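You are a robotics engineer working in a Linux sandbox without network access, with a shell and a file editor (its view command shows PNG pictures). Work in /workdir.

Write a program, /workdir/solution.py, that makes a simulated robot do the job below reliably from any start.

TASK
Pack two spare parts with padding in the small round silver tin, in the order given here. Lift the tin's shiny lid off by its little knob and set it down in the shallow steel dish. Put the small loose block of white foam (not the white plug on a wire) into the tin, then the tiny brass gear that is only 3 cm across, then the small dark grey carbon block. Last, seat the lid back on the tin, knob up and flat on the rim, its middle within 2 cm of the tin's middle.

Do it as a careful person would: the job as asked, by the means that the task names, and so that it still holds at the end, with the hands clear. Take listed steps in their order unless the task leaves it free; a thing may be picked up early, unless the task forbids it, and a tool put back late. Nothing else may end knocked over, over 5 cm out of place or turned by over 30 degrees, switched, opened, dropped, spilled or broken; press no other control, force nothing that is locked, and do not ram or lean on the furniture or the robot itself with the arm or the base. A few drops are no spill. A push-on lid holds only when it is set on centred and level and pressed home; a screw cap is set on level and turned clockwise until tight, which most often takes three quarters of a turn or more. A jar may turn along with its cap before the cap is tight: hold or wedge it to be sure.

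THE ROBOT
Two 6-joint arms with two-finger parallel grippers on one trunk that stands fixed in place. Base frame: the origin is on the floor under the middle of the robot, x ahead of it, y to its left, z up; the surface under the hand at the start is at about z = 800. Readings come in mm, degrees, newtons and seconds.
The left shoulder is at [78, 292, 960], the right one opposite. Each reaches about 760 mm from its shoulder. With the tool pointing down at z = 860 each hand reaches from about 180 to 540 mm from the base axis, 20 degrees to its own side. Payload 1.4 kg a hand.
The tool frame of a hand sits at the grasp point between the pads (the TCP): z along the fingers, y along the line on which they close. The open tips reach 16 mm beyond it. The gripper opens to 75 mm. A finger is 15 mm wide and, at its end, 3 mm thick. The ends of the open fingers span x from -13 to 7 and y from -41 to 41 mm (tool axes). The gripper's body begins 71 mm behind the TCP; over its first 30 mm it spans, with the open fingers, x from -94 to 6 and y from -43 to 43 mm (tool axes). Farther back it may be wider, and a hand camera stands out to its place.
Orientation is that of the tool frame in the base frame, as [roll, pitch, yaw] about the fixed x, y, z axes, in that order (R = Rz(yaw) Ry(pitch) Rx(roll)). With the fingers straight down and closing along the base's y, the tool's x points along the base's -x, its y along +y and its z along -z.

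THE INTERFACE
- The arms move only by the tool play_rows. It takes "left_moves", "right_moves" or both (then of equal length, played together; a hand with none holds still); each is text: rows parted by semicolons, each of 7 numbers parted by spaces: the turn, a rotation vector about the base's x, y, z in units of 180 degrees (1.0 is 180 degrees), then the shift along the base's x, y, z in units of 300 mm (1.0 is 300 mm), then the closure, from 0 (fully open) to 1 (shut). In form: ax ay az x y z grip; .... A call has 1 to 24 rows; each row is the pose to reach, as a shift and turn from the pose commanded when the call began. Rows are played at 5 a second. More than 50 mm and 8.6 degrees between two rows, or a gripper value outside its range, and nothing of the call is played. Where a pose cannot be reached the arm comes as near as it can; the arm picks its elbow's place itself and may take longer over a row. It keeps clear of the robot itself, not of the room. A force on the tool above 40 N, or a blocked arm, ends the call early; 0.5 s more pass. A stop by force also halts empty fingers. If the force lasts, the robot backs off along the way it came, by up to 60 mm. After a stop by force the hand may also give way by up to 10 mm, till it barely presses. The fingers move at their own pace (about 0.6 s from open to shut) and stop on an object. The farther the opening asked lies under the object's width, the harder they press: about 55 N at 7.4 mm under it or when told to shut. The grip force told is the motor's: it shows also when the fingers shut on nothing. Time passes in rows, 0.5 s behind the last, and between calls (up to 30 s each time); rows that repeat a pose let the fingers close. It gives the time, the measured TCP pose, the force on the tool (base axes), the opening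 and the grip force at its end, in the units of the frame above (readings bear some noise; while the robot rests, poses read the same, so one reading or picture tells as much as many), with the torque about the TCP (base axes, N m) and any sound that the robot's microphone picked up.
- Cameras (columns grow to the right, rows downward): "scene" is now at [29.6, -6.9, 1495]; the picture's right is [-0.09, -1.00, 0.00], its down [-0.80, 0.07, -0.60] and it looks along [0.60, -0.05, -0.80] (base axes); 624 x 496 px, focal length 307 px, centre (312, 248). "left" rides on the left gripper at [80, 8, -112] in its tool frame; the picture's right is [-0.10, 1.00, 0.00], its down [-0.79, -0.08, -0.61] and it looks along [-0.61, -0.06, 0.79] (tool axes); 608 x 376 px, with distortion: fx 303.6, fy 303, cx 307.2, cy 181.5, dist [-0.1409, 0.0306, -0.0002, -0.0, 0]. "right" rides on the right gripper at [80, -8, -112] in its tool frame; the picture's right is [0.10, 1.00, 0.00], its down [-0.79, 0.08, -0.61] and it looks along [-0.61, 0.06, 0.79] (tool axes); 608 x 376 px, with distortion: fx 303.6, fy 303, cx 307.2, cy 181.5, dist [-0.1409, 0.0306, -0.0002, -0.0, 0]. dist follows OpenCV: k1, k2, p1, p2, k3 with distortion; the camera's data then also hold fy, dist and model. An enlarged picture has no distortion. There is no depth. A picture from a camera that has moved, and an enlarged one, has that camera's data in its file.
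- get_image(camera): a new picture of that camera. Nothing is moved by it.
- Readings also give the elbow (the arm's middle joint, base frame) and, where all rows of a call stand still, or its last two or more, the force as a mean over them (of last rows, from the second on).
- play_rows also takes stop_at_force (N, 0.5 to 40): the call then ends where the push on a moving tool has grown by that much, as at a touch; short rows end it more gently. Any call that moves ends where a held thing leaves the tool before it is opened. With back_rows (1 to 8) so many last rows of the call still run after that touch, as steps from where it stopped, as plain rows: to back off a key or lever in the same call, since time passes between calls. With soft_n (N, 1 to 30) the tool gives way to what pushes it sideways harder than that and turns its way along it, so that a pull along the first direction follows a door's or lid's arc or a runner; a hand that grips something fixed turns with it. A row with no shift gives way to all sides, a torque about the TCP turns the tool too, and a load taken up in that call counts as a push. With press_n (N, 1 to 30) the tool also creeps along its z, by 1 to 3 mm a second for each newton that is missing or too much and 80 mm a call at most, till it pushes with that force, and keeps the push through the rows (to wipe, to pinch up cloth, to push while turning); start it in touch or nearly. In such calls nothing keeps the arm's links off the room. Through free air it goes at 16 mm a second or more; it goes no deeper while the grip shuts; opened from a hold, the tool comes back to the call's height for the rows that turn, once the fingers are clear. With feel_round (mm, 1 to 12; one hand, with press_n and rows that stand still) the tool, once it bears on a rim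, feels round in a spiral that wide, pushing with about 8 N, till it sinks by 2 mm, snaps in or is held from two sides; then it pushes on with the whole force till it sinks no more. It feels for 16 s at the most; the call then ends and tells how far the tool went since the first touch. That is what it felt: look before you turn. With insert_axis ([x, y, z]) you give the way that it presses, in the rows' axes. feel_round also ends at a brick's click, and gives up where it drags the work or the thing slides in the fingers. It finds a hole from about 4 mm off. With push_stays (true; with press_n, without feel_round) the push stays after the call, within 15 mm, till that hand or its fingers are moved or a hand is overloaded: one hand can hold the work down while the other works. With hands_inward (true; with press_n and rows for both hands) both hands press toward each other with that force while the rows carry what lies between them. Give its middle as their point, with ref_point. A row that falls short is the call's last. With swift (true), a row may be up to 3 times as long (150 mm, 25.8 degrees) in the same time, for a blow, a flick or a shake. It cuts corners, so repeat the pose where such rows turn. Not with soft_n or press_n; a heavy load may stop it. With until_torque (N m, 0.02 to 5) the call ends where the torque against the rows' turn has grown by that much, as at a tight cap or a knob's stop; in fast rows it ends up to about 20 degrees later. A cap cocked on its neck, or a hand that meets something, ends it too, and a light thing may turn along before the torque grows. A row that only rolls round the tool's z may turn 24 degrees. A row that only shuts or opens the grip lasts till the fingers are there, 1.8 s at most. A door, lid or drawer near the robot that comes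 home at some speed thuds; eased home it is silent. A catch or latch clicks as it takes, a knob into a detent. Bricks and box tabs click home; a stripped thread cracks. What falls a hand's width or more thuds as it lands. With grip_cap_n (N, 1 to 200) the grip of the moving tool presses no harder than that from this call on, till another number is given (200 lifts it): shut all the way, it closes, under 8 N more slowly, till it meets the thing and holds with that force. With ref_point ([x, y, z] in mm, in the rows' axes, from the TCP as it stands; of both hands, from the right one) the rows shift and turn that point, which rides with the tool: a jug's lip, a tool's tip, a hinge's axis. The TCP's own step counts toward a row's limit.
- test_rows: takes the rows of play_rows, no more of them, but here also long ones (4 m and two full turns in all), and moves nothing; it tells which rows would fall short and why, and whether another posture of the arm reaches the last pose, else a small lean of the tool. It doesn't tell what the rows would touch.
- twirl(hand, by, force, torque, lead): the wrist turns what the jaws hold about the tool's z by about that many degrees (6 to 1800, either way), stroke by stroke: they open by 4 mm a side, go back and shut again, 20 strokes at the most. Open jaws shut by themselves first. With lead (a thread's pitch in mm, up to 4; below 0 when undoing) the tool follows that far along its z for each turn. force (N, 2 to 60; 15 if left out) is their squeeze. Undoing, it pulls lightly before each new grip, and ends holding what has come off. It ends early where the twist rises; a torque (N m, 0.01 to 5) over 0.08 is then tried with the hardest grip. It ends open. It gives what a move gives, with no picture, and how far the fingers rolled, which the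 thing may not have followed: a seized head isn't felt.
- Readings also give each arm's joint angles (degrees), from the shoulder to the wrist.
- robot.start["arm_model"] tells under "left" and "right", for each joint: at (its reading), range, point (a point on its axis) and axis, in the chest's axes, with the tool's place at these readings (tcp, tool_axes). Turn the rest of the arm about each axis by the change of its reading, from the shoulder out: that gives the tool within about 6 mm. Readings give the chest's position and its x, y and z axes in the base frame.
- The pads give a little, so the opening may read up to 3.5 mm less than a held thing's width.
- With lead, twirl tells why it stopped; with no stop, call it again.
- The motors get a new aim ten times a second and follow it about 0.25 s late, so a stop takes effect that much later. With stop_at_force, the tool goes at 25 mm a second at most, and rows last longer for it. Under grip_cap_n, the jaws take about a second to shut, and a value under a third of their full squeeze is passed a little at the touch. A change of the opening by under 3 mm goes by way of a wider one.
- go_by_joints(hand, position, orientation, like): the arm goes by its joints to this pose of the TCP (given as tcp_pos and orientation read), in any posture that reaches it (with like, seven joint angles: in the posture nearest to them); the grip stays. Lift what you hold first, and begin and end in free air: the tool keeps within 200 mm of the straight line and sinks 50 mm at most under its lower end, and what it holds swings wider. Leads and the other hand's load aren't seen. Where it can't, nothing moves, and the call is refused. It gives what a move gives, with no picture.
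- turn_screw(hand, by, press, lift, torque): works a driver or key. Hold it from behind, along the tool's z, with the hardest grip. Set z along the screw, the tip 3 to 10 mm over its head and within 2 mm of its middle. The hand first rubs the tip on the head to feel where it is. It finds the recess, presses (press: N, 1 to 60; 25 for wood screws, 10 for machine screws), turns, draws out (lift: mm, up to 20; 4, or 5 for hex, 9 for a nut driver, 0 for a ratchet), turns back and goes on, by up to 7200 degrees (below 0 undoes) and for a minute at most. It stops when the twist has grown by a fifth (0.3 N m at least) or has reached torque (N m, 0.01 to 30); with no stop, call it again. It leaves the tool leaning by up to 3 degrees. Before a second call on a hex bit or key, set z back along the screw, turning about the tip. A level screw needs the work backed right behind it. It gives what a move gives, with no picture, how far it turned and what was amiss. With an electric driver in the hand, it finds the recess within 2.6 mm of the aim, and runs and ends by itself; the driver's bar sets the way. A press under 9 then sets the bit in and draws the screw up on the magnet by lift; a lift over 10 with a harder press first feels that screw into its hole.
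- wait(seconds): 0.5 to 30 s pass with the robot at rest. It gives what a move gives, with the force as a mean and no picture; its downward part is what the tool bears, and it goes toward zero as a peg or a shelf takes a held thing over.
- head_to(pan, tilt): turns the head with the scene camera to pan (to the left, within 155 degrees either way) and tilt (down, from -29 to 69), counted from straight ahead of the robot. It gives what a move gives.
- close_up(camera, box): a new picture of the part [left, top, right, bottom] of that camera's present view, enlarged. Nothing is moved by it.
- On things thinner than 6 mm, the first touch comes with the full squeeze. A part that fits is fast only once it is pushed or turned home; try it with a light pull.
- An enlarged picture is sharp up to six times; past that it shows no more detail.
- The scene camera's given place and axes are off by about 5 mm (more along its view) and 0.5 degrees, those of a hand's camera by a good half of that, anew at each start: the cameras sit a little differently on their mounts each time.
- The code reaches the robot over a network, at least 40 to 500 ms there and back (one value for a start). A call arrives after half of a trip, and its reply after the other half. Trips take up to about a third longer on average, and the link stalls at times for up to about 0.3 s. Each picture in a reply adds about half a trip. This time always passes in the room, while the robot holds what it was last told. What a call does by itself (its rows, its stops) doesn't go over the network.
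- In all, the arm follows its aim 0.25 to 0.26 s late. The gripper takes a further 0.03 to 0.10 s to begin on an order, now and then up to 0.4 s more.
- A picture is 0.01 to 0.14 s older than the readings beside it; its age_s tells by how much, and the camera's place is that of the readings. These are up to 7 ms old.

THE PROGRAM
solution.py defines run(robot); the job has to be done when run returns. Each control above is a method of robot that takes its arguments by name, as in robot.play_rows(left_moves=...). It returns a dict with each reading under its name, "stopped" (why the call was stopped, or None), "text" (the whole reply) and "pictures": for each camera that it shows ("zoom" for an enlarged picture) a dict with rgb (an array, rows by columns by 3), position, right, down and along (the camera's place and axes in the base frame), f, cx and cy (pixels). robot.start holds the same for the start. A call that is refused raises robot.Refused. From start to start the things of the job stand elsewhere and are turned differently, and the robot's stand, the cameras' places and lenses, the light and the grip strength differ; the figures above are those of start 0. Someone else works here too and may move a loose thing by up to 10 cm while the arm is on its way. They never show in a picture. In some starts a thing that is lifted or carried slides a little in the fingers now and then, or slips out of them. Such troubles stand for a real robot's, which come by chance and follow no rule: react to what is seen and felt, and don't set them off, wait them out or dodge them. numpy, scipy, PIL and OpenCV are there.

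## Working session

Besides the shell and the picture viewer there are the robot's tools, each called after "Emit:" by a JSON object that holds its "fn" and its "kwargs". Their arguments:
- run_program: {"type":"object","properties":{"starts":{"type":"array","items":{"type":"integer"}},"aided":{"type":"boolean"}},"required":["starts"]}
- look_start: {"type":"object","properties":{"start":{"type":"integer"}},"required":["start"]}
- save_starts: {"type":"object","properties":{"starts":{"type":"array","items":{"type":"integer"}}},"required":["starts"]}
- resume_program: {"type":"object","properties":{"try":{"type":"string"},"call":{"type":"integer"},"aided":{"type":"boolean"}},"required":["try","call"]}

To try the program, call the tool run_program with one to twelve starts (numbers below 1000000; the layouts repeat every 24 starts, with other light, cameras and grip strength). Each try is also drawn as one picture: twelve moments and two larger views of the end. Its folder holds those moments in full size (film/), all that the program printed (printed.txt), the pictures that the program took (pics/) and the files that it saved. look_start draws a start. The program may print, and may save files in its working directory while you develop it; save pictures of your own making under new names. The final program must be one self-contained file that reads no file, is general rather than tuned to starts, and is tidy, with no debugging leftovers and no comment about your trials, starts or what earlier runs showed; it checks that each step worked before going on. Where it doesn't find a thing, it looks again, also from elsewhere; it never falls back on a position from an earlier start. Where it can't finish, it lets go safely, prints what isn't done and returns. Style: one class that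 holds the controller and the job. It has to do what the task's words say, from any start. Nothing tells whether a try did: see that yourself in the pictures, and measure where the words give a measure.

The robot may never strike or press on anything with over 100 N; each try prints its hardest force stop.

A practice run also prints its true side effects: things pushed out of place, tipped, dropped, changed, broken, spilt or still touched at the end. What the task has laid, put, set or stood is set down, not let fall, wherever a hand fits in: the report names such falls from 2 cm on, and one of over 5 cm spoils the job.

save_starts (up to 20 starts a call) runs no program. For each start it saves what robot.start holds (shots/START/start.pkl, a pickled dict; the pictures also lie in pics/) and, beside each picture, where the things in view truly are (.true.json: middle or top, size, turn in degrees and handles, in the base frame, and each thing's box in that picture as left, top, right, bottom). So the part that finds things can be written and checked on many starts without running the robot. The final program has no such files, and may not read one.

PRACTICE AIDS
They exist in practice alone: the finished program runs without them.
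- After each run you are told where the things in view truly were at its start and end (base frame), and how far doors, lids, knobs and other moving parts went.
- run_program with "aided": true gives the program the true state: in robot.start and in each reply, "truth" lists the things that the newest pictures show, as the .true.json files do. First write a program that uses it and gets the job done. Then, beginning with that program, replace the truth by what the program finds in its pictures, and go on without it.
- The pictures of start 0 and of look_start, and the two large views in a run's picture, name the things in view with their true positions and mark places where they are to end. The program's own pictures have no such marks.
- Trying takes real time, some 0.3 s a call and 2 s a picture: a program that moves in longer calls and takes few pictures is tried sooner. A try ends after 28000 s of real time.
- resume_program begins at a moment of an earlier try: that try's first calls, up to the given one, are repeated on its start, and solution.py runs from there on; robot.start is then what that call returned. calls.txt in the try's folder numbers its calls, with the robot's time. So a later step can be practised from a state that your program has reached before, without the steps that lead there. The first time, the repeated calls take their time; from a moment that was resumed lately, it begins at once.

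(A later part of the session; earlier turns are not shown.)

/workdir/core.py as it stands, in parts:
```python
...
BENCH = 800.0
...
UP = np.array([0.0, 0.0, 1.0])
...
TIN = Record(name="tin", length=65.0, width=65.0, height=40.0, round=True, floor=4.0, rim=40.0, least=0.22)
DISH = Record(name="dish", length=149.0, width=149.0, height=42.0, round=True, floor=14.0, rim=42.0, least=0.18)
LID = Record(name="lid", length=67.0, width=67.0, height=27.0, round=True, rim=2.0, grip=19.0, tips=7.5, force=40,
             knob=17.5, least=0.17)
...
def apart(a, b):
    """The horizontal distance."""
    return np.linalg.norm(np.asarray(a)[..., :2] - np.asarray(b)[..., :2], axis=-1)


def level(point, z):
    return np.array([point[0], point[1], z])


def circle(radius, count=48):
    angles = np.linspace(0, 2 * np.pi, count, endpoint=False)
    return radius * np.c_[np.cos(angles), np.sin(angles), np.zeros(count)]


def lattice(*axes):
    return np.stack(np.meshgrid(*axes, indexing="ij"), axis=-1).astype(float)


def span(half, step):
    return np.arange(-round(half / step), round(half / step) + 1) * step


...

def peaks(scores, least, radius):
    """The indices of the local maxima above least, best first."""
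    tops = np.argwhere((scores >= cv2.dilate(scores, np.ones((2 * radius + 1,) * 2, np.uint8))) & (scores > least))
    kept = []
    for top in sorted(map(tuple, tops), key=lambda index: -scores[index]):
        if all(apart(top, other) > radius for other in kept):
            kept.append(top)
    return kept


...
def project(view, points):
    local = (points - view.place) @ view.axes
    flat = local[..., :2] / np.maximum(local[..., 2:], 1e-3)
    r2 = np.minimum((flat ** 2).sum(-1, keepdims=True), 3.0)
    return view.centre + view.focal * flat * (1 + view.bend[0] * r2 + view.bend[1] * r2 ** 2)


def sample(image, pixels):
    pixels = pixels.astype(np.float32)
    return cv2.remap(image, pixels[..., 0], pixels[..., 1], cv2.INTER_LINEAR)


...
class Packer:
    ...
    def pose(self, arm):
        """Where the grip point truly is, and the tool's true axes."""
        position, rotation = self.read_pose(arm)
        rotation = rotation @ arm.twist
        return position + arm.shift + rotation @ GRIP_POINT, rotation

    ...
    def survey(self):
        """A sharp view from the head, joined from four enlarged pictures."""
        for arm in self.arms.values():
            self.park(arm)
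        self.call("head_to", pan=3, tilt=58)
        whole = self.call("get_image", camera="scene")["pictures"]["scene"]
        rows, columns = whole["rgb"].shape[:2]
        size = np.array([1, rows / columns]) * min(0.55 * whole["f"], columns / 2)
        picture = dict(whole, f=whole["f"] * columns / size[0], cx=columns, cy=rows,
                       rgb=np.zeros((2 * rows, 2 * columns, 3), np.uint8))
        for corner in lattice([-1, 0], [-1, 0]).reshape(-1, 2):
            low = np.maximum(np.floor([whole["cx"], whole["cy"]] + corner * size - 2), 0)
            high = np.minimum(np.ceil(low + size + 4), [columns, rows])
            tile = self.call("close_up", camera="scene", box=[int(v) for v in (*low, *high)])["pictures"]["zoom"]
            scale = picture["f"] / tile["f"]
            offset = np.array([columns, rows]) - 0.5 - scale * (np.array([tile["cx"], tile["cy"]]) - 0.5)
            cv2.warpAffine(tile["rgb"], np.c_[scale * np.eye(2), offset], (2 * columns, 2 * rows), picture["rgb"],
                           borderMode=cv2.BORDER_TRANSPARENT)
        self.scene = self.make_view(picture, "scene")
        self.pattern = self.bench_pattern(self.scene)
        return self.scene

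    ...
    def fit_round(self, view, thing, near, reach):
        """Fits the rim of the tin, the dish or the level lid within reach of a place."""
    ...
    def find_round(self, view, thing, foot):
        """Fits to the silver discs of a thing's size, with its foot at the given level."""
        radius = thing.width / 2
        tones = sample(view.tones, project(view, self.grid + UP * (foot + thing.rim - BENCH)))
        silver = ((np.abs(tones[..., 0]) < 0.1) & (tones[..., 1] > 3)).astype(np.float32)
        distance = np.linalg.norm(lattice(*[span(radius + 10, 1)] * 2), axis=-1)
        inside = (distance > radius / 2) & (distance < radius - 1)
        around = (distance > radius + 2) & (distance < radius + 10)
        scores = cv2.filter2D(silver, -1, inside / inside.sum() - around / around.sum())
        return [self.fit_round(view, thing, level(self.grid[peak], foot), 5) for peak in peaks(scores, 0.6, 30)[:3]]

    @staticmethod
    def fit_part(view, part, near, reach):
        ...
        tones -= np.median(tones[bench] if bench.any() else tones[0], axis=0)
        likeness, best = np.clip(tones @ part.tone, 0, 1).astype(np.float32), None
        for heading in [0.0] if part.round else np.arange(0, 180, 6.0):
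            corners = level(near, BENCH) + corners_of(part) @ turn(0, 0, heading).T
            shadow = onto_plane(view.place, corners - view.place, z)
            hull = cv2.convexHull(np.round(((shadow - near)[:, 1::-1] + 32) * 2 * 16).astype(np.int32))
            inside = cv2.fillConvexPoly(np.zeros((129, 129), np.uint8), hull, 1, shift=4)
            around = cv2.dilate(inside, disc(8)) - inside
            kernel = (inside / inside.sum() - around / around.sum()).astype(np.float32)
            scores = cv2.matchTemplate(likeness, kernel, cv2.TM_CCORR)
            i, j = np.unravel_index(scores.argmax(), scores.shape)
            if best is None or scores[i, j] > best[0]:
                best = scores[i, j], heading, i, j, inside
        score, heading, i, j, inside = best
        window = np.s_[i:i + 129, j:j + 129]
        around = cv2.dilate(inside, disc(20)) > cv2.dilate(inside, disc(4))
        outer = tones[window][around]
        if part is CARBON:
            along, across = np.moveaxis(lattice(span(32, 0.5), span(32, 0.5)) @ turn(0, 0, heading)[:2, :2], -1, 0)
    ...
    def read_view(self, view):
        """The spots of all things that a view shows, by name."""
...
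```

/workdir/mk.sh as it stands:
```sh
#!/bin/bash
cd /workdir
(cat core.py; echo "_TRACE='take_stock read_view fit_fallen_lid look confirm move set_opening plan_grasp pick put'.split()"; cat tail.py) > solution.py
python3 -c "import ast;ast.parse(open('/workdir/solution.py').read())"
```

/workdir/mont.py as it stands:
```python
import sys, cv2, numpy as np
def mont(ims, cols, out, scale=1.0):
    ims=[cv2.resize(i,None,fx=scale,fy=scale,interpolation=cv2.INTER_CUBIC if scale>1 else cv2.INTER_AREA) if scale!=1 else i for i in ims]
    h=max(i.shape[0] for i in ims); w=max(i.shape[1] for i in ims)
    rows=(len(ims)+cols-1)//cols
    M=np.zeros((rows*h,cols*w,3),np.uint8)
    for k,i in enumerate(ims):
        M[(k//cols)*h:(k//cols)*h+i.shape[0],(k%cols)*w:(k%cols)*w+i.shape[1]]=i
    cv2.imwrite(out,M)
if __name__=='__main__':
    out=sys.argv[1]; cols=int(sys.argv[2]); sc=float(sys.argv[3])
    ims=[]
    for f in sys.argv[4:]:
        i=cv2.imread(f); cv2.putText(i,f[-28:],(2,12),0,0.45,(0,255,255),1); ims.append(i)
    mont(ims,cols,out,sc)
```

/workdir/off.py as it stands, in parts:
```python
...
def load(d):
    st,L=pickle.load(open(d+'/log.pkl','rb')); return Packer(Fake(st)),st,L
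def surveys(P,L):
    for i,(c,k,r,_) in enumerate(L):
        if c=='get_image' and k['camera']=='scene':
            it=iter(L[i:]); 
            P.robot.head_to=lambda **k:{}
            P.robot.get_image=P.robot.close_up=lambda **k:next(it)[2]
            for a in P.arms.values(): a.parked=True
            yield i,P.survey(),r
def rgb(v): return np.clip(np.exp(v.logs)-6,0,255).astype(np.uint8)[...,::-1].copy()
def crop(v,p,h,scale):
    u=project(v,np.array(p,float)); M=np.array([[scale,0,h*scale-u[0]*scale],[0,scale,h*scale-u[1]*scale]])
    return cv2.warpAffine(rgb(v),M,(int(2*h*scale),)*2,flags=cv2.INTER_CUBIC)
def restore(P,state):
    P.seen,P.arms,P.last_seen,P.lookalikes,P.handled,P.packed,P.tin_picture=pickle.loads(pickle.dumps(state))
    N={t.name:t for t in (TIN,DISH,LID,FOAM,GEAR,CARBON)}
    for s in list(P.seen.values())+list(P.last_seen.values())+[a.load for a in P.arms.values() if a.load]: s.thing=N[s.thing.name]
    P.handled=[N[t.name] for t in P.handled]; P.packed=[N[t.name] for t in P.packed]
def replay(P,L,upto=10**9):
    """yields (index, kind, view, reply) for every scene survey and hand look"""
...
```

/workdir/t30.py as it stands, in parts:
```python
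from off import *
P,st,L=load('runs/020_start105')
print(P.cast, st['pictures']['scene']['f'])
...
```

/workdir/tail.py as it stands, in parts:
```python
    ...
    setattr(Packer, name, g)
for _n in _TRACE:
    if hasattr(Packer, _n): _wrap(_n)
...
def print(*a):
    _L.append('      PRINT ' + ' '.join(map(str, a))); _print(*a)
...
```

View /workdir/v/a.png

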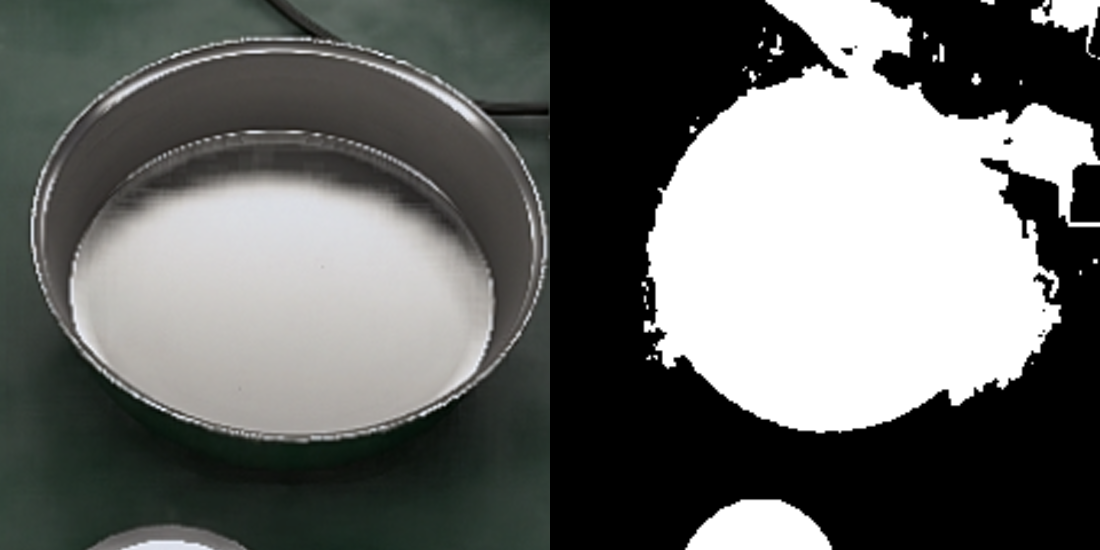

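```bash
cd /workdir && ls -d runs/*/ | sed 's/_start.*//' | sort | uniq -c | tr '\n' ' '; du -sh runs; df -h . | tail -1; cat > t31.py <<'EOF'
from off import *
import glob,sys
def coarse(P,view,thing,foot,thr):
    radius=thing.width/2
    tones = sample(view.tones, project(view, P.grid + UP * (foot + thing.rim - BENCH)))
    silver = ((np.abs(tones[..., 0]) < thr) & (tones[..., 1] > 3)).astype(np.float32)
    distance = np.linalg.norm(lattice(*[span(radius + 10, 1)] * 2), axis=-1)
    inside = (distance > radius / 2) & (distance < radius - 1)
    around = (distance > radius + 2) & (distance < radius + 10)
    return cv2.filter2D(silver, -1, inside / inside.sum() - around / around.sum())
seen=set()
for d in sorted(glob.glob('runs/*_start*'),reverse=True):
    n=int(d.split('start')[1])
    if n in seen: continue
    try:
        P,st,L=load(d); i,view,r=next(surveys(P,L))
    except Exception as e: continue
    seen.add(n)
    tones=sample(view.tones,project(view,P.grid)); b=sample(view.bench,project(view,P.grid))>.5
    out=f'{d[5:]:14s} green {np.percentile(tones[b][:,0],[10,50]).round(2)} light {np.median(tones[b][:,1]):.2f} '
    for thing,foot in ((DISH,BENCH),(LID,BENCH+40)):
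        for thr in (0.1,0.07,0.05):
            sc=coarse(P,view,thing,foot,thr); pk=peaks(sc,0.2,30)[:5]
            fits=[P.fit_round(view,thing,level(P.grid[p],foot),5) for p in pk]
            k=int(np.argmax([f.score for f in fits]))
            out+=f'| {k} {sc[pk[k]]:.2f} {apart(P.grid[pk[k]],fits[k].at):.0f}'
            if thr==0.07: tail=f' fit {fits[k].score:.2f}/{max([f.score for j,f in enumerate(fits) if j!=k],default=0):.2f} '
        out+=tail
    print(out,flush=True)
EOF
python3 t31.py
```

```text
      1 runs/003       1 runs/004       4 runs/005       1 runs/006       1 runs/007       1 runs/008       1 runs/009       8 runs/010       4 runs/011       6 runs/012       1 runs/013       8 runs/014       8 runs/015       8 runs/016       2 runs/017       2 runs/018       2 runs/019       8 runs/020 5.8G	runs
/dev/vda        252G  9.1G   73G  12% /
020_start107   green [0.18 0.23] light 4.11 | 0 0.98 2| 0 0.99 2| 0 1.00 2 fit 0.39/0.11 | 0 1.00 2| 0 1.00 1| 0 1.00 1 fit 0.41/0.06 
020_start106   green [0.18 0.23] light 4.37 | 0 1.00 0| 0 1.00 0| 0 1.00 0 fit 0.36/0.06 | 0 1.00 0| 0 1.00 1| 0 1.00 1 fit 0.39/0.09 
020_start105   green [0.13 0.21] light 4.13 | 0 0.59 5| 0 0.84 3| 0 0.97 3 fit 0.42/0.04 | 0 1.00 1| 0 1.00 1| 0 1.00 1 fit 0.41/0.05 
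020_start104   green [0.14 0.21] light 4.25 | 0 0.96 1| 0 0.98 1| 0 0.99 2 fit 0.42/0.04 | 0 1.00 1| 0 1.00 1| 0 1.00 0 fit 0.46/0.08 
020_start103   green [0.17 0.23] light 4.20 | 0 0.91 2| 0 0.98 3| 0 0.99 3 fit 0.42/0.04 | 0 1.00 1| 0 1.00 1| 0 1.00 0 fit 0.43/0.10 
020_start102   green [0.16 0.22] light 4.23 | 0 0.96 1| 0 0.99 2| 0 1.00 2 fit 0.42/0.02 | 0 1.00 1| 0 1.00 1| 0 1.00 1 fit 0.38/0.05 
020_start101   green [0.13 0.2 ] light 4.26 | 0 0.87 1| 0 0.99 1| 0 0.99 1 fit 0.46/0.03 | 0 0.96 2| 0 1.00 1| 0 1.00 1 fit 0.50/0.05 
020_start100   green [0.19 0.25] light 4.19 | 0 0.98 1| 0 0.99 2| 0 1.00 2 fit 0.37/0.01 | 0 1.00 2| 0 1.00 0| 0 1.00 0 fit 0.36/0.06 
019_start9     green [0.19 0.25] light 4.17 | 0 0.98 2| 0 0.99 2| 0 1.00 3 fit 0.36/0.11 | 0 1.00 1| 0 1.00 1| 0 1.00 1 fit 0.35/0.05 
019_start63    green [0.18 0.24] light 4.06 | 0 1.00 1| 0 1.00 1| 0 1.00 1 fit 0.36/0.02 | 0 1.00 2| 0 1.00 1| 0 1.00 1 fit 0.36/0.08 
016_start71    green [0.19 0.26] light 4.04 | 0 0.97 3| 0 0.99 3| 0 1.00 3 fit 0.40/0.02 | 0 1.00 1| 0 1.00 1| 0 1.00 1 fit 0.37/0.10 
016_start69    green [0.14 0.21] light 4.18 | 0 0.91 1| 0 0.98 1| 0 0.99 1 fit 0.41/-0.00 | 0 1.00 1| 0 1.00 0| 0 1.00 0 fit 0.46/0.10 
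016_start68    green [0.18 0.25] light 4.16 | 0 0.97 2| 0 0.99 2| 0 0.99 3 fit 0.41/0.04 | 0 1.00 1| 0 1.00 2| 0 1.00 1 fit 0.37/0.08 
016_start67    green [0.14 0.21] light 4.01 | 0 0.78 2| 0 0.95 1| 0 0.99 1 fit 0.40/0.05 | 0 1.00 2| 0 1.00 1| 0 1.00 1 fit 0.48/0.05 
016_start65    green [0.14 0.21] light 4.12 | 0 0.82 1| 0 0.97 1| 0 0.99 1 fit 0.44/0.02 | 0 1.00 1| 0 1.00 1| 0 1.00 1 fit 0.47/0.03 
016_start62    green [0.14 0.21] light 4.17 | 0 0.88 3| 0 0.95 3| 0 0.98 2 fit 0.35/-0.00 | 0 0.94 1| 0 0.98 1| 0 1.00 1 fit 0.33/0.10 
016_start56    green [0.17 0.24] light 4.10 | 0 0.98 1| 0 0.99 1| 0 1.00 1 fit 0.51/0.06 | 0 1.00 1| 0 1.00 0| 0 1.00 0 fit 0.44/0.15 
015_start6     green [0.14 0.21] light 4.36 | 0 0.72 3| 0 0.90 3| 0 0.98 3 fit 0.43/0.04 | 0 1.00 1| 0 1.00 1| 0 1.00 2 fit 0.40/0.09 
015_start3     green [0.16 0.22] light 4.17 | 0 0.95 1| 0 0.99 2| 0 0.99 1 fit 0.41/-0.03 | 0 1.00 1| 0 1.00 1| 0 1.00 1 fit 0.41/0.08 
015_start18    green [0.19 0.24] light 4.14 | 0 0.99 2| 0 1.00 2| 0 1.00 1 fit 0.43/0.07 | 0 1.00 1| 0 1.00 1| 0 1.00 1 fit 0.38/0.03 
015_start12    green [0.17 0.22] light 4.10 | 0 0.97 1| 0 0.98 2| 0 0.99 2 fit 0.35/0.10 | 0 1.00 1| 0 1.00 1| 0 1.00 0 fit 0.38/0.08 
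015_start11    green [0.15 0.21] light 4.26 | 0 0.97 1| 0 0.99 2| 0 1.00 1 fit 0.39/0.04 | 0 1.00 1| 0 1.00 1| 0 1.00 1 fit 0.42/0.09 
015_start10    green [0.16 0.22] light 4.18 | 0 0.97 3| 0 0.99 3| 0 1.00 2 fit 0.46/0.14 | 0 0.97 1| 0 1.00 1| 0 1.00 1 fit 0.39/0.09 
015_start0     green [0.16 0.22] light 4.27 | 0 0.98 1| 0 0.99 1| 0 1.00 0 fit 0.55/0.01 | 0 1.00 2| 0 1.00 0| 0 1.00 0 fit 0.37/0.07 
014_start7     green [0.16 0.22] light 4.15 | 0 0.97 1| 0 0.99 2| 0 1.00 2 fit 0.35/0.15 | 0 1.00 1| 0 1.00 1| 0 1.00 1 fit 0.42/0.06 
014_start4     green [0.16 0.22] light 4.11 | 0 0.98 1| 0 0.99 1| 0 1.00 1 fit 0.43/-0.03 | 0 1.00 1| 0 1.00 0| 0 1.00 0 fit 0.40/0.09 
014_start2     green [0.13 0.2 ] light 4.25 | 0 0.79 4| 0 0.91 3| 0 0.95 3 fit 0.34/0.03 | 0 0.95 1| 0 0.98 1| 0 1.00 0 fit 0.29/0.09 
014_start13    green [0.14 0.21] light 4.33 | 0 0.96 2| 0 0.98 3| 0 0.99 3 fit 0.44/0.02 | 0 1.00 1| 0 1.00 1| 0 1.00 1 fit 0.44/0.12 
014_start1     green [0.17 0.23] light 4.11 | 0 0.96 0| 0 0.98 0| 0 0.99 0 fit 0.54/-0.03 | 0 1.00 1| 0 1.00 1| 0 1.00 1 fit 0.45/0.09 
012_start5     green [0.18 0.23] light 4.32 | 0 0.96 2| 0 0.97 2| 0 0.97 1 fit 0.49/0.04 | 0 1.00 2| 0 1.00 2| 0 1.00 1 fit 0.40/0.07 
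012_start22    green [0.15 0.22] light 4.19 | 0 0.99 1| 0 1.00 1| 0 1.00 0 fit 0.37/0.06 | 0 1.00 1| 0 1.00 1| 0 1.00 1 fit 0.43/0.08 
012_start16    green [0.17 0.23] light 4.08 | 0 0.97 1| 0 0.99 0| 0 1.00 0 fit 0.41/0.03 | 0 1.00 2| 0 1.00 1| 0 1.00 1 fit 0.41/0.06 
011_start8     green [0.18 0.24] light 4.08 | 0 0.97 2| 0 0.99 2| 0 0.99 2 fit 0.40/0.05 | 0 1.00 1| 0 1.00 1| 0 1.00 0 fit 0.40/0.04 
```

```bash
cd /workdir && grep -n "read_view\|PRINT\|pick(\|put(" runs/020_start103/log.txt | sed -E 's/, /,/g; s/\.0\b//g; s/ +/ /g' | cut -c1-230
```

```text
14: 26 32 read_view(view)dish[558.1,-72.2,800]0.42 tin[420.9,-41.8,800] lid[420.9,-41.8,840]0.42 foam[383.5,-180,800]0.78 bras[418.5,77.5,800]0.84 carb[524,50,800]0.72 marks=
15: 36 56 pick(lid,dish) -> right
29: 45 73 put(right,dish)
43: 53 79 read_view(view)dish[558.1,-72.2,800]0.43 tin[419.7,-41.6,800]0.73 lid[560.7,-75.5,814]0.35 foam[383.5,-180,800]0.77 bras[418.5,77.5,800]0.84 carb[524,50,800]0.70 marks=
44: 65 119 pick(foam block,tin) -> left
60: 75 139 put(left,tin)
75: 83 146 read_view(view)dish[558.1,-72.2,800]0.43 tin[419.7,-41.6,800]0.72 lid[560.7,-75.5,814]0.35 foam[407.7,-54.9,804] bras[418.5,77.5,800]0.84 carb[524,50,800]0.71 marks=
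76: 94 198 pick(brass gear,tin) -> EXC
92: PRINT Setback: the brass gear slipped out of the fingers.
96:102 205 read_view(view)dish[558.1,-72.2,800]0.42 tin[419.7,-41.6,800]0.72 lid[560.7,-75.5,814]0.35 foam[407.7,-54.9,804] bras[426,69,800]0.84 carb[524.5,50,800]0.71 marks=
97:112 256 pick(brass gear,tin) -> right
111:122 273 put(right,tin)
126:130 280 read_view(view)dish[558.1,-72.2,800]0.43 tin[424.4,-41,800]0.74 lid[560.7,-75.5,814]0.35 foam[407.7,-54.9,804] bras[425.4,-34.6,804] carb[524,50,800]0.71 marks=
127:142 315 pick(carbon block,tin) -> right
143:153 333 put(right,tin)
159:161 339 read_view(view)dish[558.1,-72.2,800]0.43 tin[424.2,-41,800]0.72 lid[560.7,-75.5,814]0.35 foam[407.7,-54.9,804] bras[425.4,-34.6,804] carb[417.4,-45.5,816] marks=
160:171 365 pick(lid,tin) -> right
174:179 378 put(right,tin)
187:187 383 read_view(view)dish[558.1,-72.2,800]0.42 tin[424.2,-41.5,800]0.72 lid[425.9,-43.2,840]0.45 marks=
188: PRINT The foam,the gear and the carbon block are in the tin,and the lid is on.
```

```bash
cd /workdir && sed -i 's/silver = ((np.abs(tones\[..., 0\]) < 0.1)/silver = ((np.abs(tones[..., 0]) < 0.06)/; s/for peak in peaks(scores, 0.6, 30)\[:3\]\]/for peak in peaks(scores, 0.45, 30)[:3]]/' core.py && diff core.py core_v5.py; cat > t32.py <<'EOF'
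"""margin audit: replays every scene survey of whole-job logs and collects the quantities that thresholds act on"""
from off import *
import glob,sys,pickle
rows=[]
def coarse(P,view,thing,foot,at):
    radius=thing.width/2
    tones = sample(view.tones, project(view, P.grid + UP * (foot + thing.rim - BENCH)))
    out=[]
    for thr in (0.1,0.06):
        silver = ((np.abs(tones[..., 0]) < thr) & (tones[..., 1] > 3)).astype(np.float32)
        distance = np.linalg.norm(lattice(*[span(radius + 10, 1)] * 2), axis=-1)
        inside = (distance > radius / 2) & (distance < radius - 1)
        around = (distance > radius + 2) & (distance < radius + 10)
        sc=cv2.filter2D(silver, -1, inside / inside.sum() - around / around.sum())
        m=apart(P.grid,at)<15; k=np.argmax(np.where(m,sc,-1)); out+=[sc.ravel()[k],apart(P.grid.reshape(-1,3)[k],at)]
    return out
def rim(view,at):
    rings = np.array([circle(radius) for radius in (27, 30, 31, 32, 33)]) + level(at, BENCH + TIN.rim)
    light = sample(view.tones, project(view, rings))[..., 1]
    return np.median(light[1:].max(0) - light[0])
for d in [x for p in sys.argv[2:] for x in sorted(glob.glob(f'runs/{p}'))]:
    P,st,L=load(d)
    for i,(c,k,r,state) in enumerate(L):
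        if c!='get_image' or k['camera']!='scene': continue
        restore(P,state); P.readings.update(r); it=iter(L[i:]); P.robot.head_to=lambda **k:{}
        P.robot.get_image=P.robot.close_up=lambda **k:next(it)[2]
        for a in P.arms.values(): a.parked=True
        view=P.survey(); P.last_seen.update(P.seen); f=P.read_view(view); R=dict(run=d,i=i,names=sorted(f))
        for n,s in f.items():
            R[n+'.at']=s.at
            if hasattr(s,'score'): R[n+'.score']=s.score
            if hasattr(s,'tone'):
                R[n+'.green'],R[n+'.light'],R[n+'.yellow']=s.tone; R[n+'.free']=s.free; R[n+'.wire']=s.wire
        if 'dish' in f: R['dish.c10'],R['dish.d10'],R['dish.c06'],R['dish.d06']=coarse(P,view,DISH,BENCH,f['dish'].at)
        if 'tin' in f and 'lid' in f:
            shut=apart(f['tin'].at,f['lid'].at)<30; k='shut' if shut else 'open'
            R[k+'.rim']=rim(view,f['tin'].at)
            R[k+'.c10'],R[k+'.d10'],R[k+'.c06'],R[k+'.d06']=coarse(P,view,LID if shut else TIN,BENCH+40*shut,f['lid' if shut else 'tin'].at)
        rows.append(R)
        if d.endswith('105') and i>30: break
pickle.dump(rows,open(sys.argv[1],'wb'))
EOF
export OMP_NUM_THREADS=1; (python3 t32.py au1.pkl '020_*' '015_start[036]' > au1.txt 2>&1 &) ; python3 t32.py au2.pkl '016_*' '015_start1*' '015_start9' > au2.txt 2>&1; sleep 20; cat au1.txt au2.txt; ls -la au*.pkl
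```

```text
623c623
<         silver = ((np.abs(tones[..., 0]) < 0.06) & (tones[..., 1] > 3)).astype(np.float32)
---
>         silver = ((np.abs(tones[..., 0]) < 0.1) & (tones[..., 1] > 3)).astype(np.float32)
628c628
<         return [self.fit_round(view, thing, level(self.grid[peak], foot), 5) for peak in peaks(scores, 0.45, 30)[:3]]
---
>         return [self.fit_round(view, thing, level(self.grid[peak], foot), 5) for peak in peaks(scores, 0.6, 30)[:3]]
Traceback (most recent call last):
  File "/workdir/t32.py", line 28, in <module>
    view=P.survey(); P.last_seen.update(P.seen); f=P.read_view(view); R=dict(run=d,i=i,names=sorted(f))
                                                   ~~~~~~~~~~~^^^^^^
  File "/workdir/core.py", line 742, in read_view
    inside = self.look_into_tin(view, tin) if tin and self.has_open_rim(view, tin.at) else {}
             ~~~~~~~~~~~~~~~~~~^^^^^^^^^^^
  File "/workdir/core.py", line 703, in look_into_tin
    as_expected = self.lies_in(part, TIN) and apart(at, expected.at) < 12
                  ~~~~~~~~~~~~^^^^^^^^^^^
  File "/workdir/core.py", line 799, in lies_in
    return spot.at[2] > BENCH and apart(spot.at, middle) < slack and not leans(spot.axis)
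                                                                               ^^^^^^^^^
AttributeError: 'types.SimpleNamespace' object has no attribute 'axis'ls: cannot access 'au*.pkl': No such file or directory
```

```bash
cd /workdir && pkill -f t32.py; python3 - <<'EOF'
s=open('off.py').read()
s=s.replace("s.thing=N[s.thing.name]\n","s.thing=N[s.thing.name]; vars(s).setdefault('axis',UP)\n")
open('off.py','w').write(s)
EOF
export OMP_NUM_THREADS=1; python3 t32.py au1.pkl '020_*' '015_start[036]' > au1.txt 2>&1 & python3 t32.py au2.pkl '016_*' '015_start1*' '015_start9' > au2.txt 2>&1; wait; cat au1.txt au2.txt; cat > t33.py <<'EOF'
import pickle,sys,numpy as np,collections
R=[r for f in sys.argv[1:] for r in pickle.load(open(f,'rb'))]
print(len(R),collections.Counter(tuple(n[:4] for n in r['names']) for r in R))
for k in sorted({k for r in R for k in r if '.' in k and not k.endswith('.at')}):
    v=np.array([r[k] for r in R if k in r],float); print(f'{k:22s} n={len(v):3d}',np.percentile(v,[0,5,50,95,100]).round(2))
EOF
python3 t33.py au1.pkl au2.pkl
```

```text
170 Counter({('bras', 'carb', 'dish', 'foam', 'lid', 'tin'): 146, ('dish', 'lid', 'tin'): 23, ('bras', 'carb', 'dish', 'lid', 'tin'): 1})
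brass gear.free        n=101 [0.81 0.82 1.   1.   1.  ]
brass gear.green       n=101 [-0.05 -0.04 -0.01  0.04  0.05]
brass gear.light       n=101 [-0.04 -0.02  0.09  0.19  0.21]
brass gear.score       n=101 [0.78 0.79 0.82 0.84 0.85]
brass gear.wire        n=101 [0. 0. 0. 0. 0.]
brass gear.yellow      n=101 [0.97 1.05 1.11 1.14 1.14]
carbon block.free      n=124 [0.95 0.96 0.96 0.97 0.97]
carbon block.green     n=124 [-0.29 -0.27 -0.21 -0.15 -0.14]
carbon block.light     n=124 [-0.33 -0.31 -0.1  -0.    0.02]
carbon block.score     n=124 [0.56 0.57 0.64 0.72 0.73]
carbon block.wire      n=124 [0.   0.   0.   0.01 0.01]
carbon block.yellow    n=124 [0.07 0.08 0.13 0.18 0.2 ]
dish.c06               n=170 [0.92 0.96 0.99 1.   1.  ]
dish.c10               n=170 [0.57 0.72 0.97 1.   1.  ]
dish.d06               n=170 [0.3  0.52 1.68 2.94 3.01]
dish.d10               n=170 [0.1  0.56 1.51 2.89 4.52]
dish.score             n=170 [0.34 0.35 0.41 0.51 0.55]
foam block.free        n= 72 [1. 1. 1. 1. 1.]
foam block.green       n= 72 [-0.29 -0.28 -0.25 -0.22 -0.21]
foam block.light       n= 72 [1.01 1.01 1.13 1.24 1.25]
foam block.score       n= 72 [0.75 0.76 0.8  0.84 0.87]
foam block.wire        n= 72 [0. 0. 0. 0. 0.]
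foam block.yellow      n= 72 [0.13 0.16 0.18 0.21 0.21]
lid.score              n=170 [0.21 0.23 0.34 0.46 0.5 ]
open.c06               n= 98 [0.49 0.84 1.   1.   1.  ]
open.c10               n= 98 [0.65 0.86 0.98 1.   1.  ]
open.d06               n= 98 [0.   0.2  0.81 1.39 1.6 ]
open.d10               n= 98 [0.   0.28 1.02 1.58 1.77]
open.rim               n= 98 [0.72 0.74 0.94 1.1  1.23]
shut.c06               n= 72 [0.94 1.   1.   1.   1.  ]
shut.c10               n= 72 [0.92 0.95 1.   1.   1.  ]
shut.d06               n= 72 [0.2  0.28 0.86 1.49 2.97]
shut.d10               n= 72 [0.22 0.45 1.21 1.91 2.97]
shut.rim               n= 72 [0.   0.   0.02 0.07 0.09]
tin.score              n=121 [0.39 0.52 0.67 0.73 0.75]
```

```bash
cd /workdir && cat > t34.py <<'EOF'
from off import *
R=[r for f in ('au1.pkl','au2.pkl') for r in pickle.load(open(f,'rb'))]
A=sorted([r for r in R if 'open.c06' in r],key=lambda r:r['open.c06'])[:4]
B=sorted([r for r in R if 'lid.score' in r],key=lambda r:r['lid.score'])
B=list({r['run']:r for r in B[:14][::-1]}.values())[:3]
C=[r for r in R if r['run'].endswith('103') and 120<r['i']<165]
ims=[]
for r,key in [(r,'tin') for r in A]+[(r,'lid') for r in B]+[(r,'tin') for r in C]:
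    print(r['run'],r['i'],key,{k:round(float(v),2) for k,v in r.items() if k.startswith('open.c') or k==key+'.score'})
    P,st,L=load(r['run'])
    for i,v,_ in surveys(P,L):
        if i==r['i']: break
    ims.append(crop(v,r[key+'.at']+UP*(30 if key=='tin' else 10),60,2.2))
while len(ims)%5: ims.append(0*ims[0])
cv2.imwrite('v/a.png',np.vstack([np.hstack(ims[k:k+5]) for k in range(0,len(ims),5)]))
EOF
python3 t34.py
```

```text
runs/016_start71 153 tin {'tin.score': 0.39, 'open.c10': 0.65, 'open.c06': 0.49}
runs/016_start71 125 tin {'tin.score': 0.44, 'open.c10': 0.83, 'open.c06': 0.59}
runs/016_start71 93 tin {'tin.score': 0.47, 'open.c10': 0.96, 'open.c06': 0.79}
runs/015_start18 125 tin {'tin.score': 0.67, 'open.c10': 0.85, 'open.c06': 0.84}
runs/015_start0 111 lid {'lid.score': 0.25, 'open.c10': 0.98, 'open.c06': 0.96}
runs/020_start100 51 lid {'lid.score': 0.24, 'open.c10': 1.0, 'open.c06': 1.0}
runs/016_start68 47 lid {'lid.score': 0.22, 'open.c10': 1.0, 'open.c06': 1.0}
runs/020_start103 125 tin {'tin.score': 0.74, 'open.c10': 0.89, 'open.c06': 0.88}
runs/020_start103 156 tin {'tin.score': 0.72, 'open.c10': 0.9, 'open.c06': 0.89}
```

View /workdir/v/a.png

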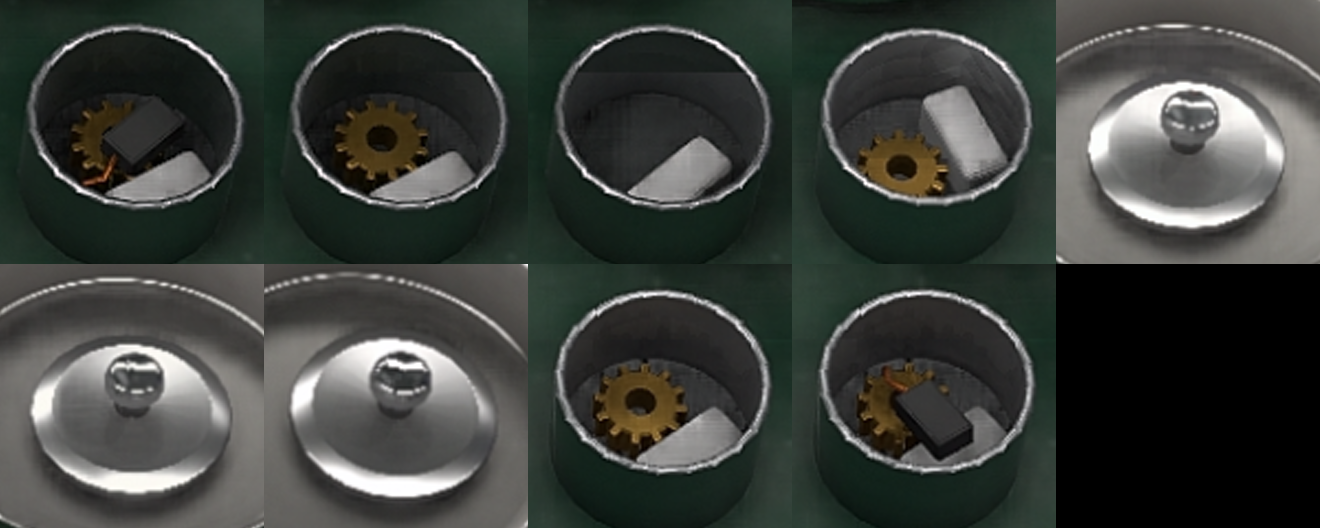

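```bash
cd /workdir && cat > t35.py <<'EOF'
from off import *
R=[r for f in ('au1.pkl','au2.pkl') for r in pickle.load(open(f,'rb'))]
def uniq(rs,n):
    out={}
    for r in rs: out.setdefault(r['run'],r)
    return list(out.values())[:n]
cases=[(r,TIN,'tin',BENCH) for r in uniq(sorted([r for r in R if 'open.c06' in r],key=lambda r:r['open.c06']),5)]
cases+=[(r,DISH,'dish',BENCH) for r in uniq(sorted(R,key=lambda r:r['dish.c10']),4)]
cases+=[(r,LID,'lid',BENCH+40) for r in uniq(sorted([r for r in R if 'shut.c06' in r],key=lambda r:r['shut.c06']),2)]
S=[(0.06,3),(0.06,2.6),(0.06,2.2),(0.07,2.6),(0.07,2.2),(0.08,2.6),(0.08,2.2)]
print(S)
for r,thing,key,foot in cases:
    P,st,L=load(r['run'])
    for i,view,_ in surveys(P,L):
        if i==r['i']: break
    radius=thing.width/2; out=''
    tones = sample(view.tones, project(view, P.grid + UP * (foot + thing.rim - BENCH)))
    for g,l in S:
        silver = ((np.abs(tones[..., 0]) < g) & (tones[..., 1] > l)).astype(np.float32)
        distance = np.linalg.norm(lattice(*[span(radius + 10, 1)] * 2), axis=-1)
        inside = (distance > radius / 2) & (distance < radius - 1)
        around = (distance > radius + 2) & (distance < radius + 10)
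        sc=cv2.filter2D(silver, -1, inside / inside.sum() - around / around.sum())
        m=apart(P.grid,r[key+'.at'])<25
        out+=f' | {sc[m].max():.2f} {sc[~m&(apart(P.grid,r[key+".at"])>60)].max():.2f}'
    print(r['run'][5:].ljust(13),key.ljust(4),out)
EOF
python3 t35.py
```

```text
[(0.06, 3), (0.06, 2.6), (0.06, 2.2), (0.07, 2.6), (0.07, 2.2), (0.08, 2.6), (0.08, 2.2)]
016_start71   tin   | 0.49 0.51 | 0.51 0.51 | 0.51 0.51 | 0.54 0.49 | 0.54 0.49 | 0.57 0.48 | 0.57 0.48
015_start18   tin   | 0.84 0.86 | 0.84 0.86 | 0.84 0.86 | 0.84 0.85 | 0.84 0.85 | 0.84 0.84 | 0.84 0.84
016_start67   tin   | 0.84 0.49 | 0.84 0.49 | 0.84 0.49 | 0.84 0.47 | 0.84 0.47 | 0.85 0.47 | 0.85 0.47
016_start68   tin   | 0.84 0.52 | 0.84 0.52 | 0.84 0.52 | 0.85 0.51 | 0.85 0.51 | 0.85 0.52 | 0.85 0.52
020_start102  tin   | 0.84 0.51 | 0.84 0.51 | 0.84 0.51 | 0.84 0.49 | 0.84 0.49 | 0.85 0.48 | 0.85 0.48
020_start105  dish  | 0.92 0.56 | 0.92 0.56 | 0.92 0.56 | 0.84 0.59 | 0.84 0.59 | 0.75 0.57 | 0.75 0.57
015_start6    dish  | 0.95 0.62 | 0.95 0.62 | 0.95 0.62 | 0.90 0.63 | 0.90 0.63 | 0.84 0.61 | 0.84 0.61
016_start67   dish  | 0.98 0.36 | 0.98 0.38 | 0.98 0.42 | 0.95 0.39 | 0.95 0.44 | 0.89 0.40 | 0.89 0.45
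016_start65   dish  | 0.98 0.37 | 0.98 0.39 | 0.98 0.43 | 0.97 0.42 | 0.97 0.45 | 0.94 0.43 | 0.94 0.47
016_start71   lid   | 0.94 0.54 | 0.94 0.54 | 0.94 0.54 | 0.94 0.51 | 0.94 0.51 | 0.93 0.51 | 0.93 0.51
016_start62   lid   | 0.99 0.56 | 0.99 0.56 | 0.99 0.56 | 0.97 0.60 | 0.97 0.60 | 0.96 0.62 | 0.96 0.62
```

```bash
cd /workdir && cat > t36.py <<'EOF'
from off import *
R=[r for f in ('au1.pkl','au2.pkl') for r in pickle.load(open(f,'rb'))]
def uniq(rs,n):
    out={}
    for r in rs: out.setdefault(r['run'],r)
    return list(out.values())[:n]
O=[r for r in R if 'open.c06' in r]
cases=uniq(sorted(O,key=lambda r:r['open.c06']),5)+uniq(sorted(O,key=lambda r:r['open.rim']),4)+uniq(sorted(O,key=lambda r:r['tin.score']),4)[1:]
for r in cases:
    thing,key,foot=TIN,'tin',BENCH
    P,st,L=load(r['run'])
    for i,view,_ in surveys(P,L):
        if i==r['i']: break
    radius=thing.width/2; out=''
    tones = sample(view.tones, project(view, P.grid + UP * (foot + thing.rim - BENCH)))
    distance = np.linalg.norm(lattice(*[span(radius + 10, 1)] * 2), axis=-1)
    m=apart(P.grid,r[key+'.at'])<25; far=apart(P.grid,r[key+".at"])>60
    inside = (distance > radius / 2) & (distance < radius - 1)
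    around = (distance > radius + 2) & (distance < radius + 10)
    silver = ((np.abs(tones[..., 0]) < 0.06) & (tones[..., 1] > 3)).astype(np.float32)
    s0=cv2.filter2D(silver, -1, inside / inside.sum() - around / around.sum())
    ring=np.abs(distance-31.3)<1.2; side=np.abs(np.abs(distance-31.3)-4.5)<1.2
    s1=cv2.filter2D(tones[...,1].copy(),-1,ring/ring.sum()-side/side.sum())
    s2=cv2.filter2D(silver,-1,ring/ring.sum()-around/around.sum())
    for sc in (s0,s1,s2):
        k=np.argmax(np.where(m,sc,-1))
        out+=f' | {sc[m].max():.2f} {sc[far].max():.2f} d={apart(P.grid.reshape(-1,3)[k],r[key+".at"]):.1f}'
    print(r['run'][5:].ljust(13),key.ljust(4),out)
EOF
python3 t36.py
```

```text
016_start71   tin   | 0.49 0.51 d=1.6 | 0.93 0.47 d=0.6 | 0.98 0.46 d=0.6
015_start18   tin   | 0.84 0.86 d=1.0 | 0.87 0.39 d=0.5 | 0.95 0.76 d=0.5
016_start67   tin   | 0.84 0.49 d=0.9 | 0.89 0.50 d=0.2 | 0.86 0.43 d=0.2
016_start68   tin   | 0.84 0.52 d=1.1 | 0.87 0.43 d=0.3 | 0.99 0.44 d=0.3
020_start102  tin   | 0.84 0.51 d=0.7 | 0.84 0.41 d=0.7 | 0.91 0.74 d=0.7
020_start100  tin   | 0.85 0.50 d=0.7 | 0.79 0.38 d=0.7 | 0.93 0.44 d=0.7
016_start68   tin   | 1.00 0.52 d=0.9 | 0.85 0.43 d=0.1 | 0.99 0.43 d=0.1
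015_start18   tin   | 1.00 0.85 d=1.0 | 0.85 0.39 d=0.4 | 0.96 0.75 d=0.4
020_start102  tin   | 1.00 0.53 d=1.0 | 0.83 0.41 d=0.4 | 0.93 0.74 d=0.4
016_start62   tin   | 0.92 0.58 d=1.2 | 0.92 0.47 d=0.3 | 1.00 0.43 d=0.3
016_start65   tin   | 1.00 0.51 d=0.0 | 0.77 0.48 d=0.0 | 0.73 0.44 d=0.0
016_start68   tin   | 0.84 0.52 d=1.1 | 0.87 0.43 d=0.3 | 0.99 0.44 d=0.3
```

```bash
cd /workdir && python3 - <<'EOF'
s=open('core.py').read()
def rep(old,new):
    global s
    assert s.count(old)==1,(s.count(old),old); s=s.replace(old,new)
rep('''        scores = cv2.filter2D(silver, -1, inside / inside.sum() - around / around.sum())
        return [self.fit_round(view, thing, level(self.grid[peak], foot), 5) for peak in peaks(scores, 0.45, 30)[:3]]
''','''        scores = cv2.filter2D(silver, -1, contrast(inside, around))
        if thing is TIN:
            off_rim = np.abs(distance - radius + 1.2)
            bright_ring = contrast(off_rim < 1.2, np.abs(off_rim - 4.5) < 1.2)
            scores = np.maximum(scores, cv2.filter2D(tones[..., 1], -1, bright_ring))
        return [self.fit_round(view, thing, level(self.grid[peak], foot), 5) for peak in peaks(scores, 0.55, 30)[:4]]
''')
rep('''"""Fits to the silver discs of a thing's size, with its foot at the given level."""''','''"""Fits to the silver discs (for the open tin also bright rings) of a thing's size, its foot at this level."""''')
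rep('''            kernel = (inside / inside.sum() - around / around.sum()).astype(np.float32)
            scores = cv2.matchTemplate(likeness, kernel, cv2.TM_CCORR)
''','''            scores = cv2.matchTemplate(likeness, contrast(inside, around), cv2.TM_CCORR)
''')
rep('''def peaks(scores''','''def contrast(inside, around):
    """The filter that gives the mean over one mask less the mean over another."""
    return (inside / inside.sum() - around / around.sum()).astype(np.float32)


def peaks(scores''')
open('core.py','w').write(s)
EOF
awk 'length>120{print FNR": "length}' core.py
cat > t37.py <<'EOF'
from off import *
P,st,L=load('runs/020_start105'); ims=[]
for i,kind,view,r in replay(P,L,48):
    if kind!='scene':
        arm=P.arms[kind]; view.bench[int(project(view, P.pose(arm)[0])[1]) - 15:] = 0
        if i>25: ims.append(rgb(view))
    f=P.read_view(view)
    print(i,kind,{n[:4]:(s.at.round().tolist()[:2],round(float(getattr(s,'score',0)),2)) for n,s in f.items()})
cv2.imwrite('v/a.png',np.vstack([np.hstack(ims[:2]),np.hstack(ims[2:4])]))
EOF
python3 t37.py
```

```text
5 scene {'dish': ([565.0, -43.0], 0.42), 'tin': ([427.0, -12.0], 0.0), 'lid': ([427.0, -12.0], 0.41), 'foam': ([390.0, -151.0], 0.75), 'bras': ([426.0, 56.0], 0.82), 'carb': ([482.0, 210.0], 0.65)}
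13 left {'dish': ([566.0, -44.0], 0.21), 'tin': ([427.0, -13.0], 0.0), 'lid': ([427.0, -13.0], 0.28), 'foam': ([390.0, -153.0], 0.86), 'bras': ([426.0, 56.0], 0.81)}
19 right {'dish': ([566.0, -41.0], 0.18), 'tin': ([426.0, -12.0], 0.0), 'lid': ([426.0, -12.0], 0.26), 'bras': ([426.0, 58.0], 0.58)}
23 scene {'dish': ([565.0, -43.0], 0.42), 'tin': ([427.0, -12.0], 0.0), 'lid': ([427.0, -12.0], 0.41), 'foam': ([390.0, -151.0], 0.75), 'bras': ([426.0, 56.0], 0.82), 'carb': ([482.0, 210.0], 0.64)}
31 left {'dish': ([566.0, -45.0], 0.24), 'bras': ([426.0, 55.0], 0.76), 'carb': ([482.0, 210.0], 0.64)}
35 left {'dish': ([566.0, -44.0], 0.28), 'tin': ([427.0, -13.0], 0.0), 'lid': ([427.0, -13.0], 0.3), 'foam': ([391.0, -154.0], 0.83), 'bras': ([426.0, 56.0], 0.79)}
40 right {'foam': ([392.0, -150.0], 0.66)}
44 right {'dish': ([565.0, -40.0], 0.19), 'tin': ([426.0, -12.0], 0.0), 'lid': ([426.0, -12.0], 0.28), 'bras': ([426.0, 58.0], 0.69)}
47 scene {'dish': ([565.0, -43.0], 0.42), 'tin': ([428.0, -12.0], 0.0), 'lid': ([427.0, -12.0], 0.41), 'foam': ([390.0, -151.0], 0.75), 'bras': ([426.0, 56.0], 0.82), 'carb': ([482.0, 210.0], 0.66)}
```

View /workdir/v/a.png

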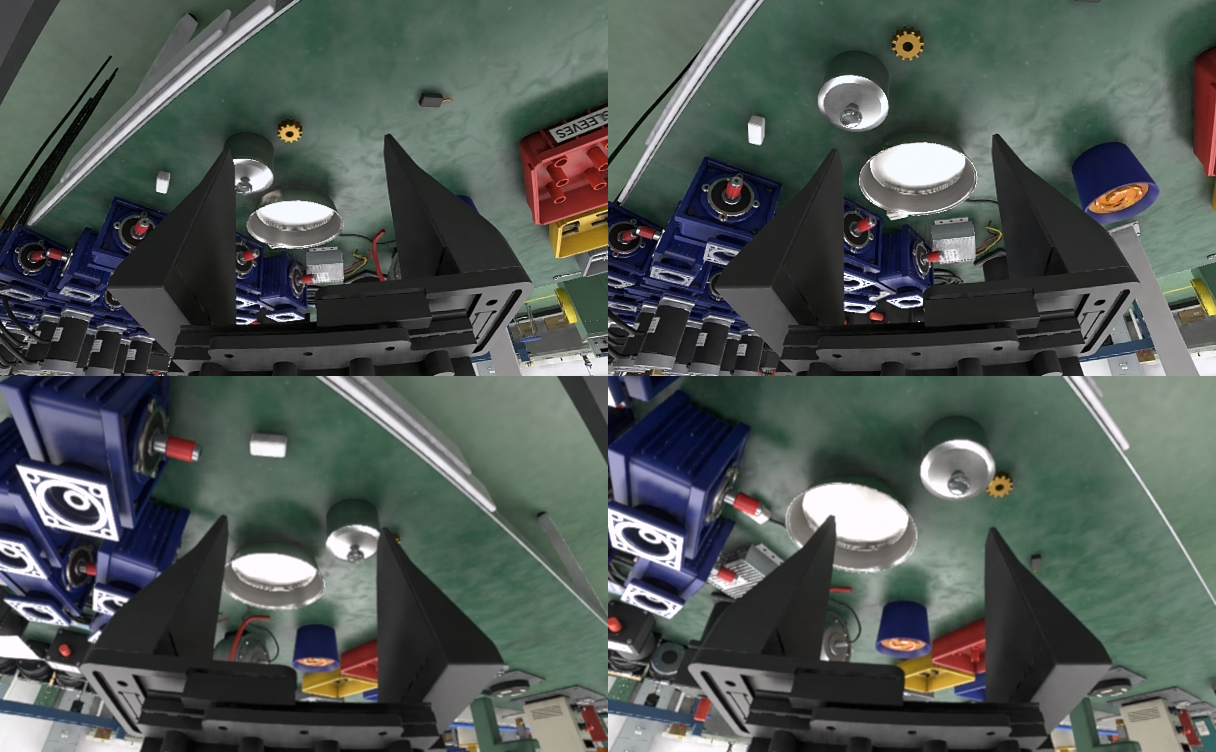

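```bash
cd /workdir && python3 - <<'EOF'
s=open('tail.py').read()
s=s.replace("for _n in _TRACE:","""def _keep(name):
    f = getattr(Packer, name); static = isinstance(vars(Packer)[name], staticmethod)
    def g(self, *a, **k):
        r = f(*a, **k) if static else f(self, *a, **k)
        if name == 'match_bench': a[0].quality = len(r)
        elif name == 'register': a[0].quality = (a[0].quality, r is not None)
        else: self.dbg_fit = r
        return r
    setattr(Packer, name, g)
for _n in ('fit_round', 'fit_part', 'match_bench', 'register'): _keep(_n)
for _n in _TRACE:""")
open('tail.py','w').write(s)
EOF
export OMP_NUM_THREADS=1; python3 t32.py au3.pkl '020_*' '015_start[036]' > au1.txt 2>&1 & python3 t32.py au4.pkl '016_*' '015_start1*' '015_start9' > au2.txt 2>&1; wait; cat au1.txt au2.txt; python3 - <<'EOF'
import pickle,numpy as np
A=[r for f in ('au1.pkl','au2.pkl') for r in pickle.load(open(f,'rb'))]
B=[r for f in ('au3.pkl','au4.pkl') for r in pickle.load(open(f,'rb'))]
print(len(A),len(B)); worst=0
for a,b in zip(A,B):
    if a['names']!=b['names']: print(a['run'],a['i'],a['names'],b['names']); continue
    worst=max(worst,*[np.linalg.norm(a[k]-b[k]) for k in a if k.endswith('.at')])
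print(worst)
EOF
./mk.sh
```

```text
170 170
0.22360679774996875
```

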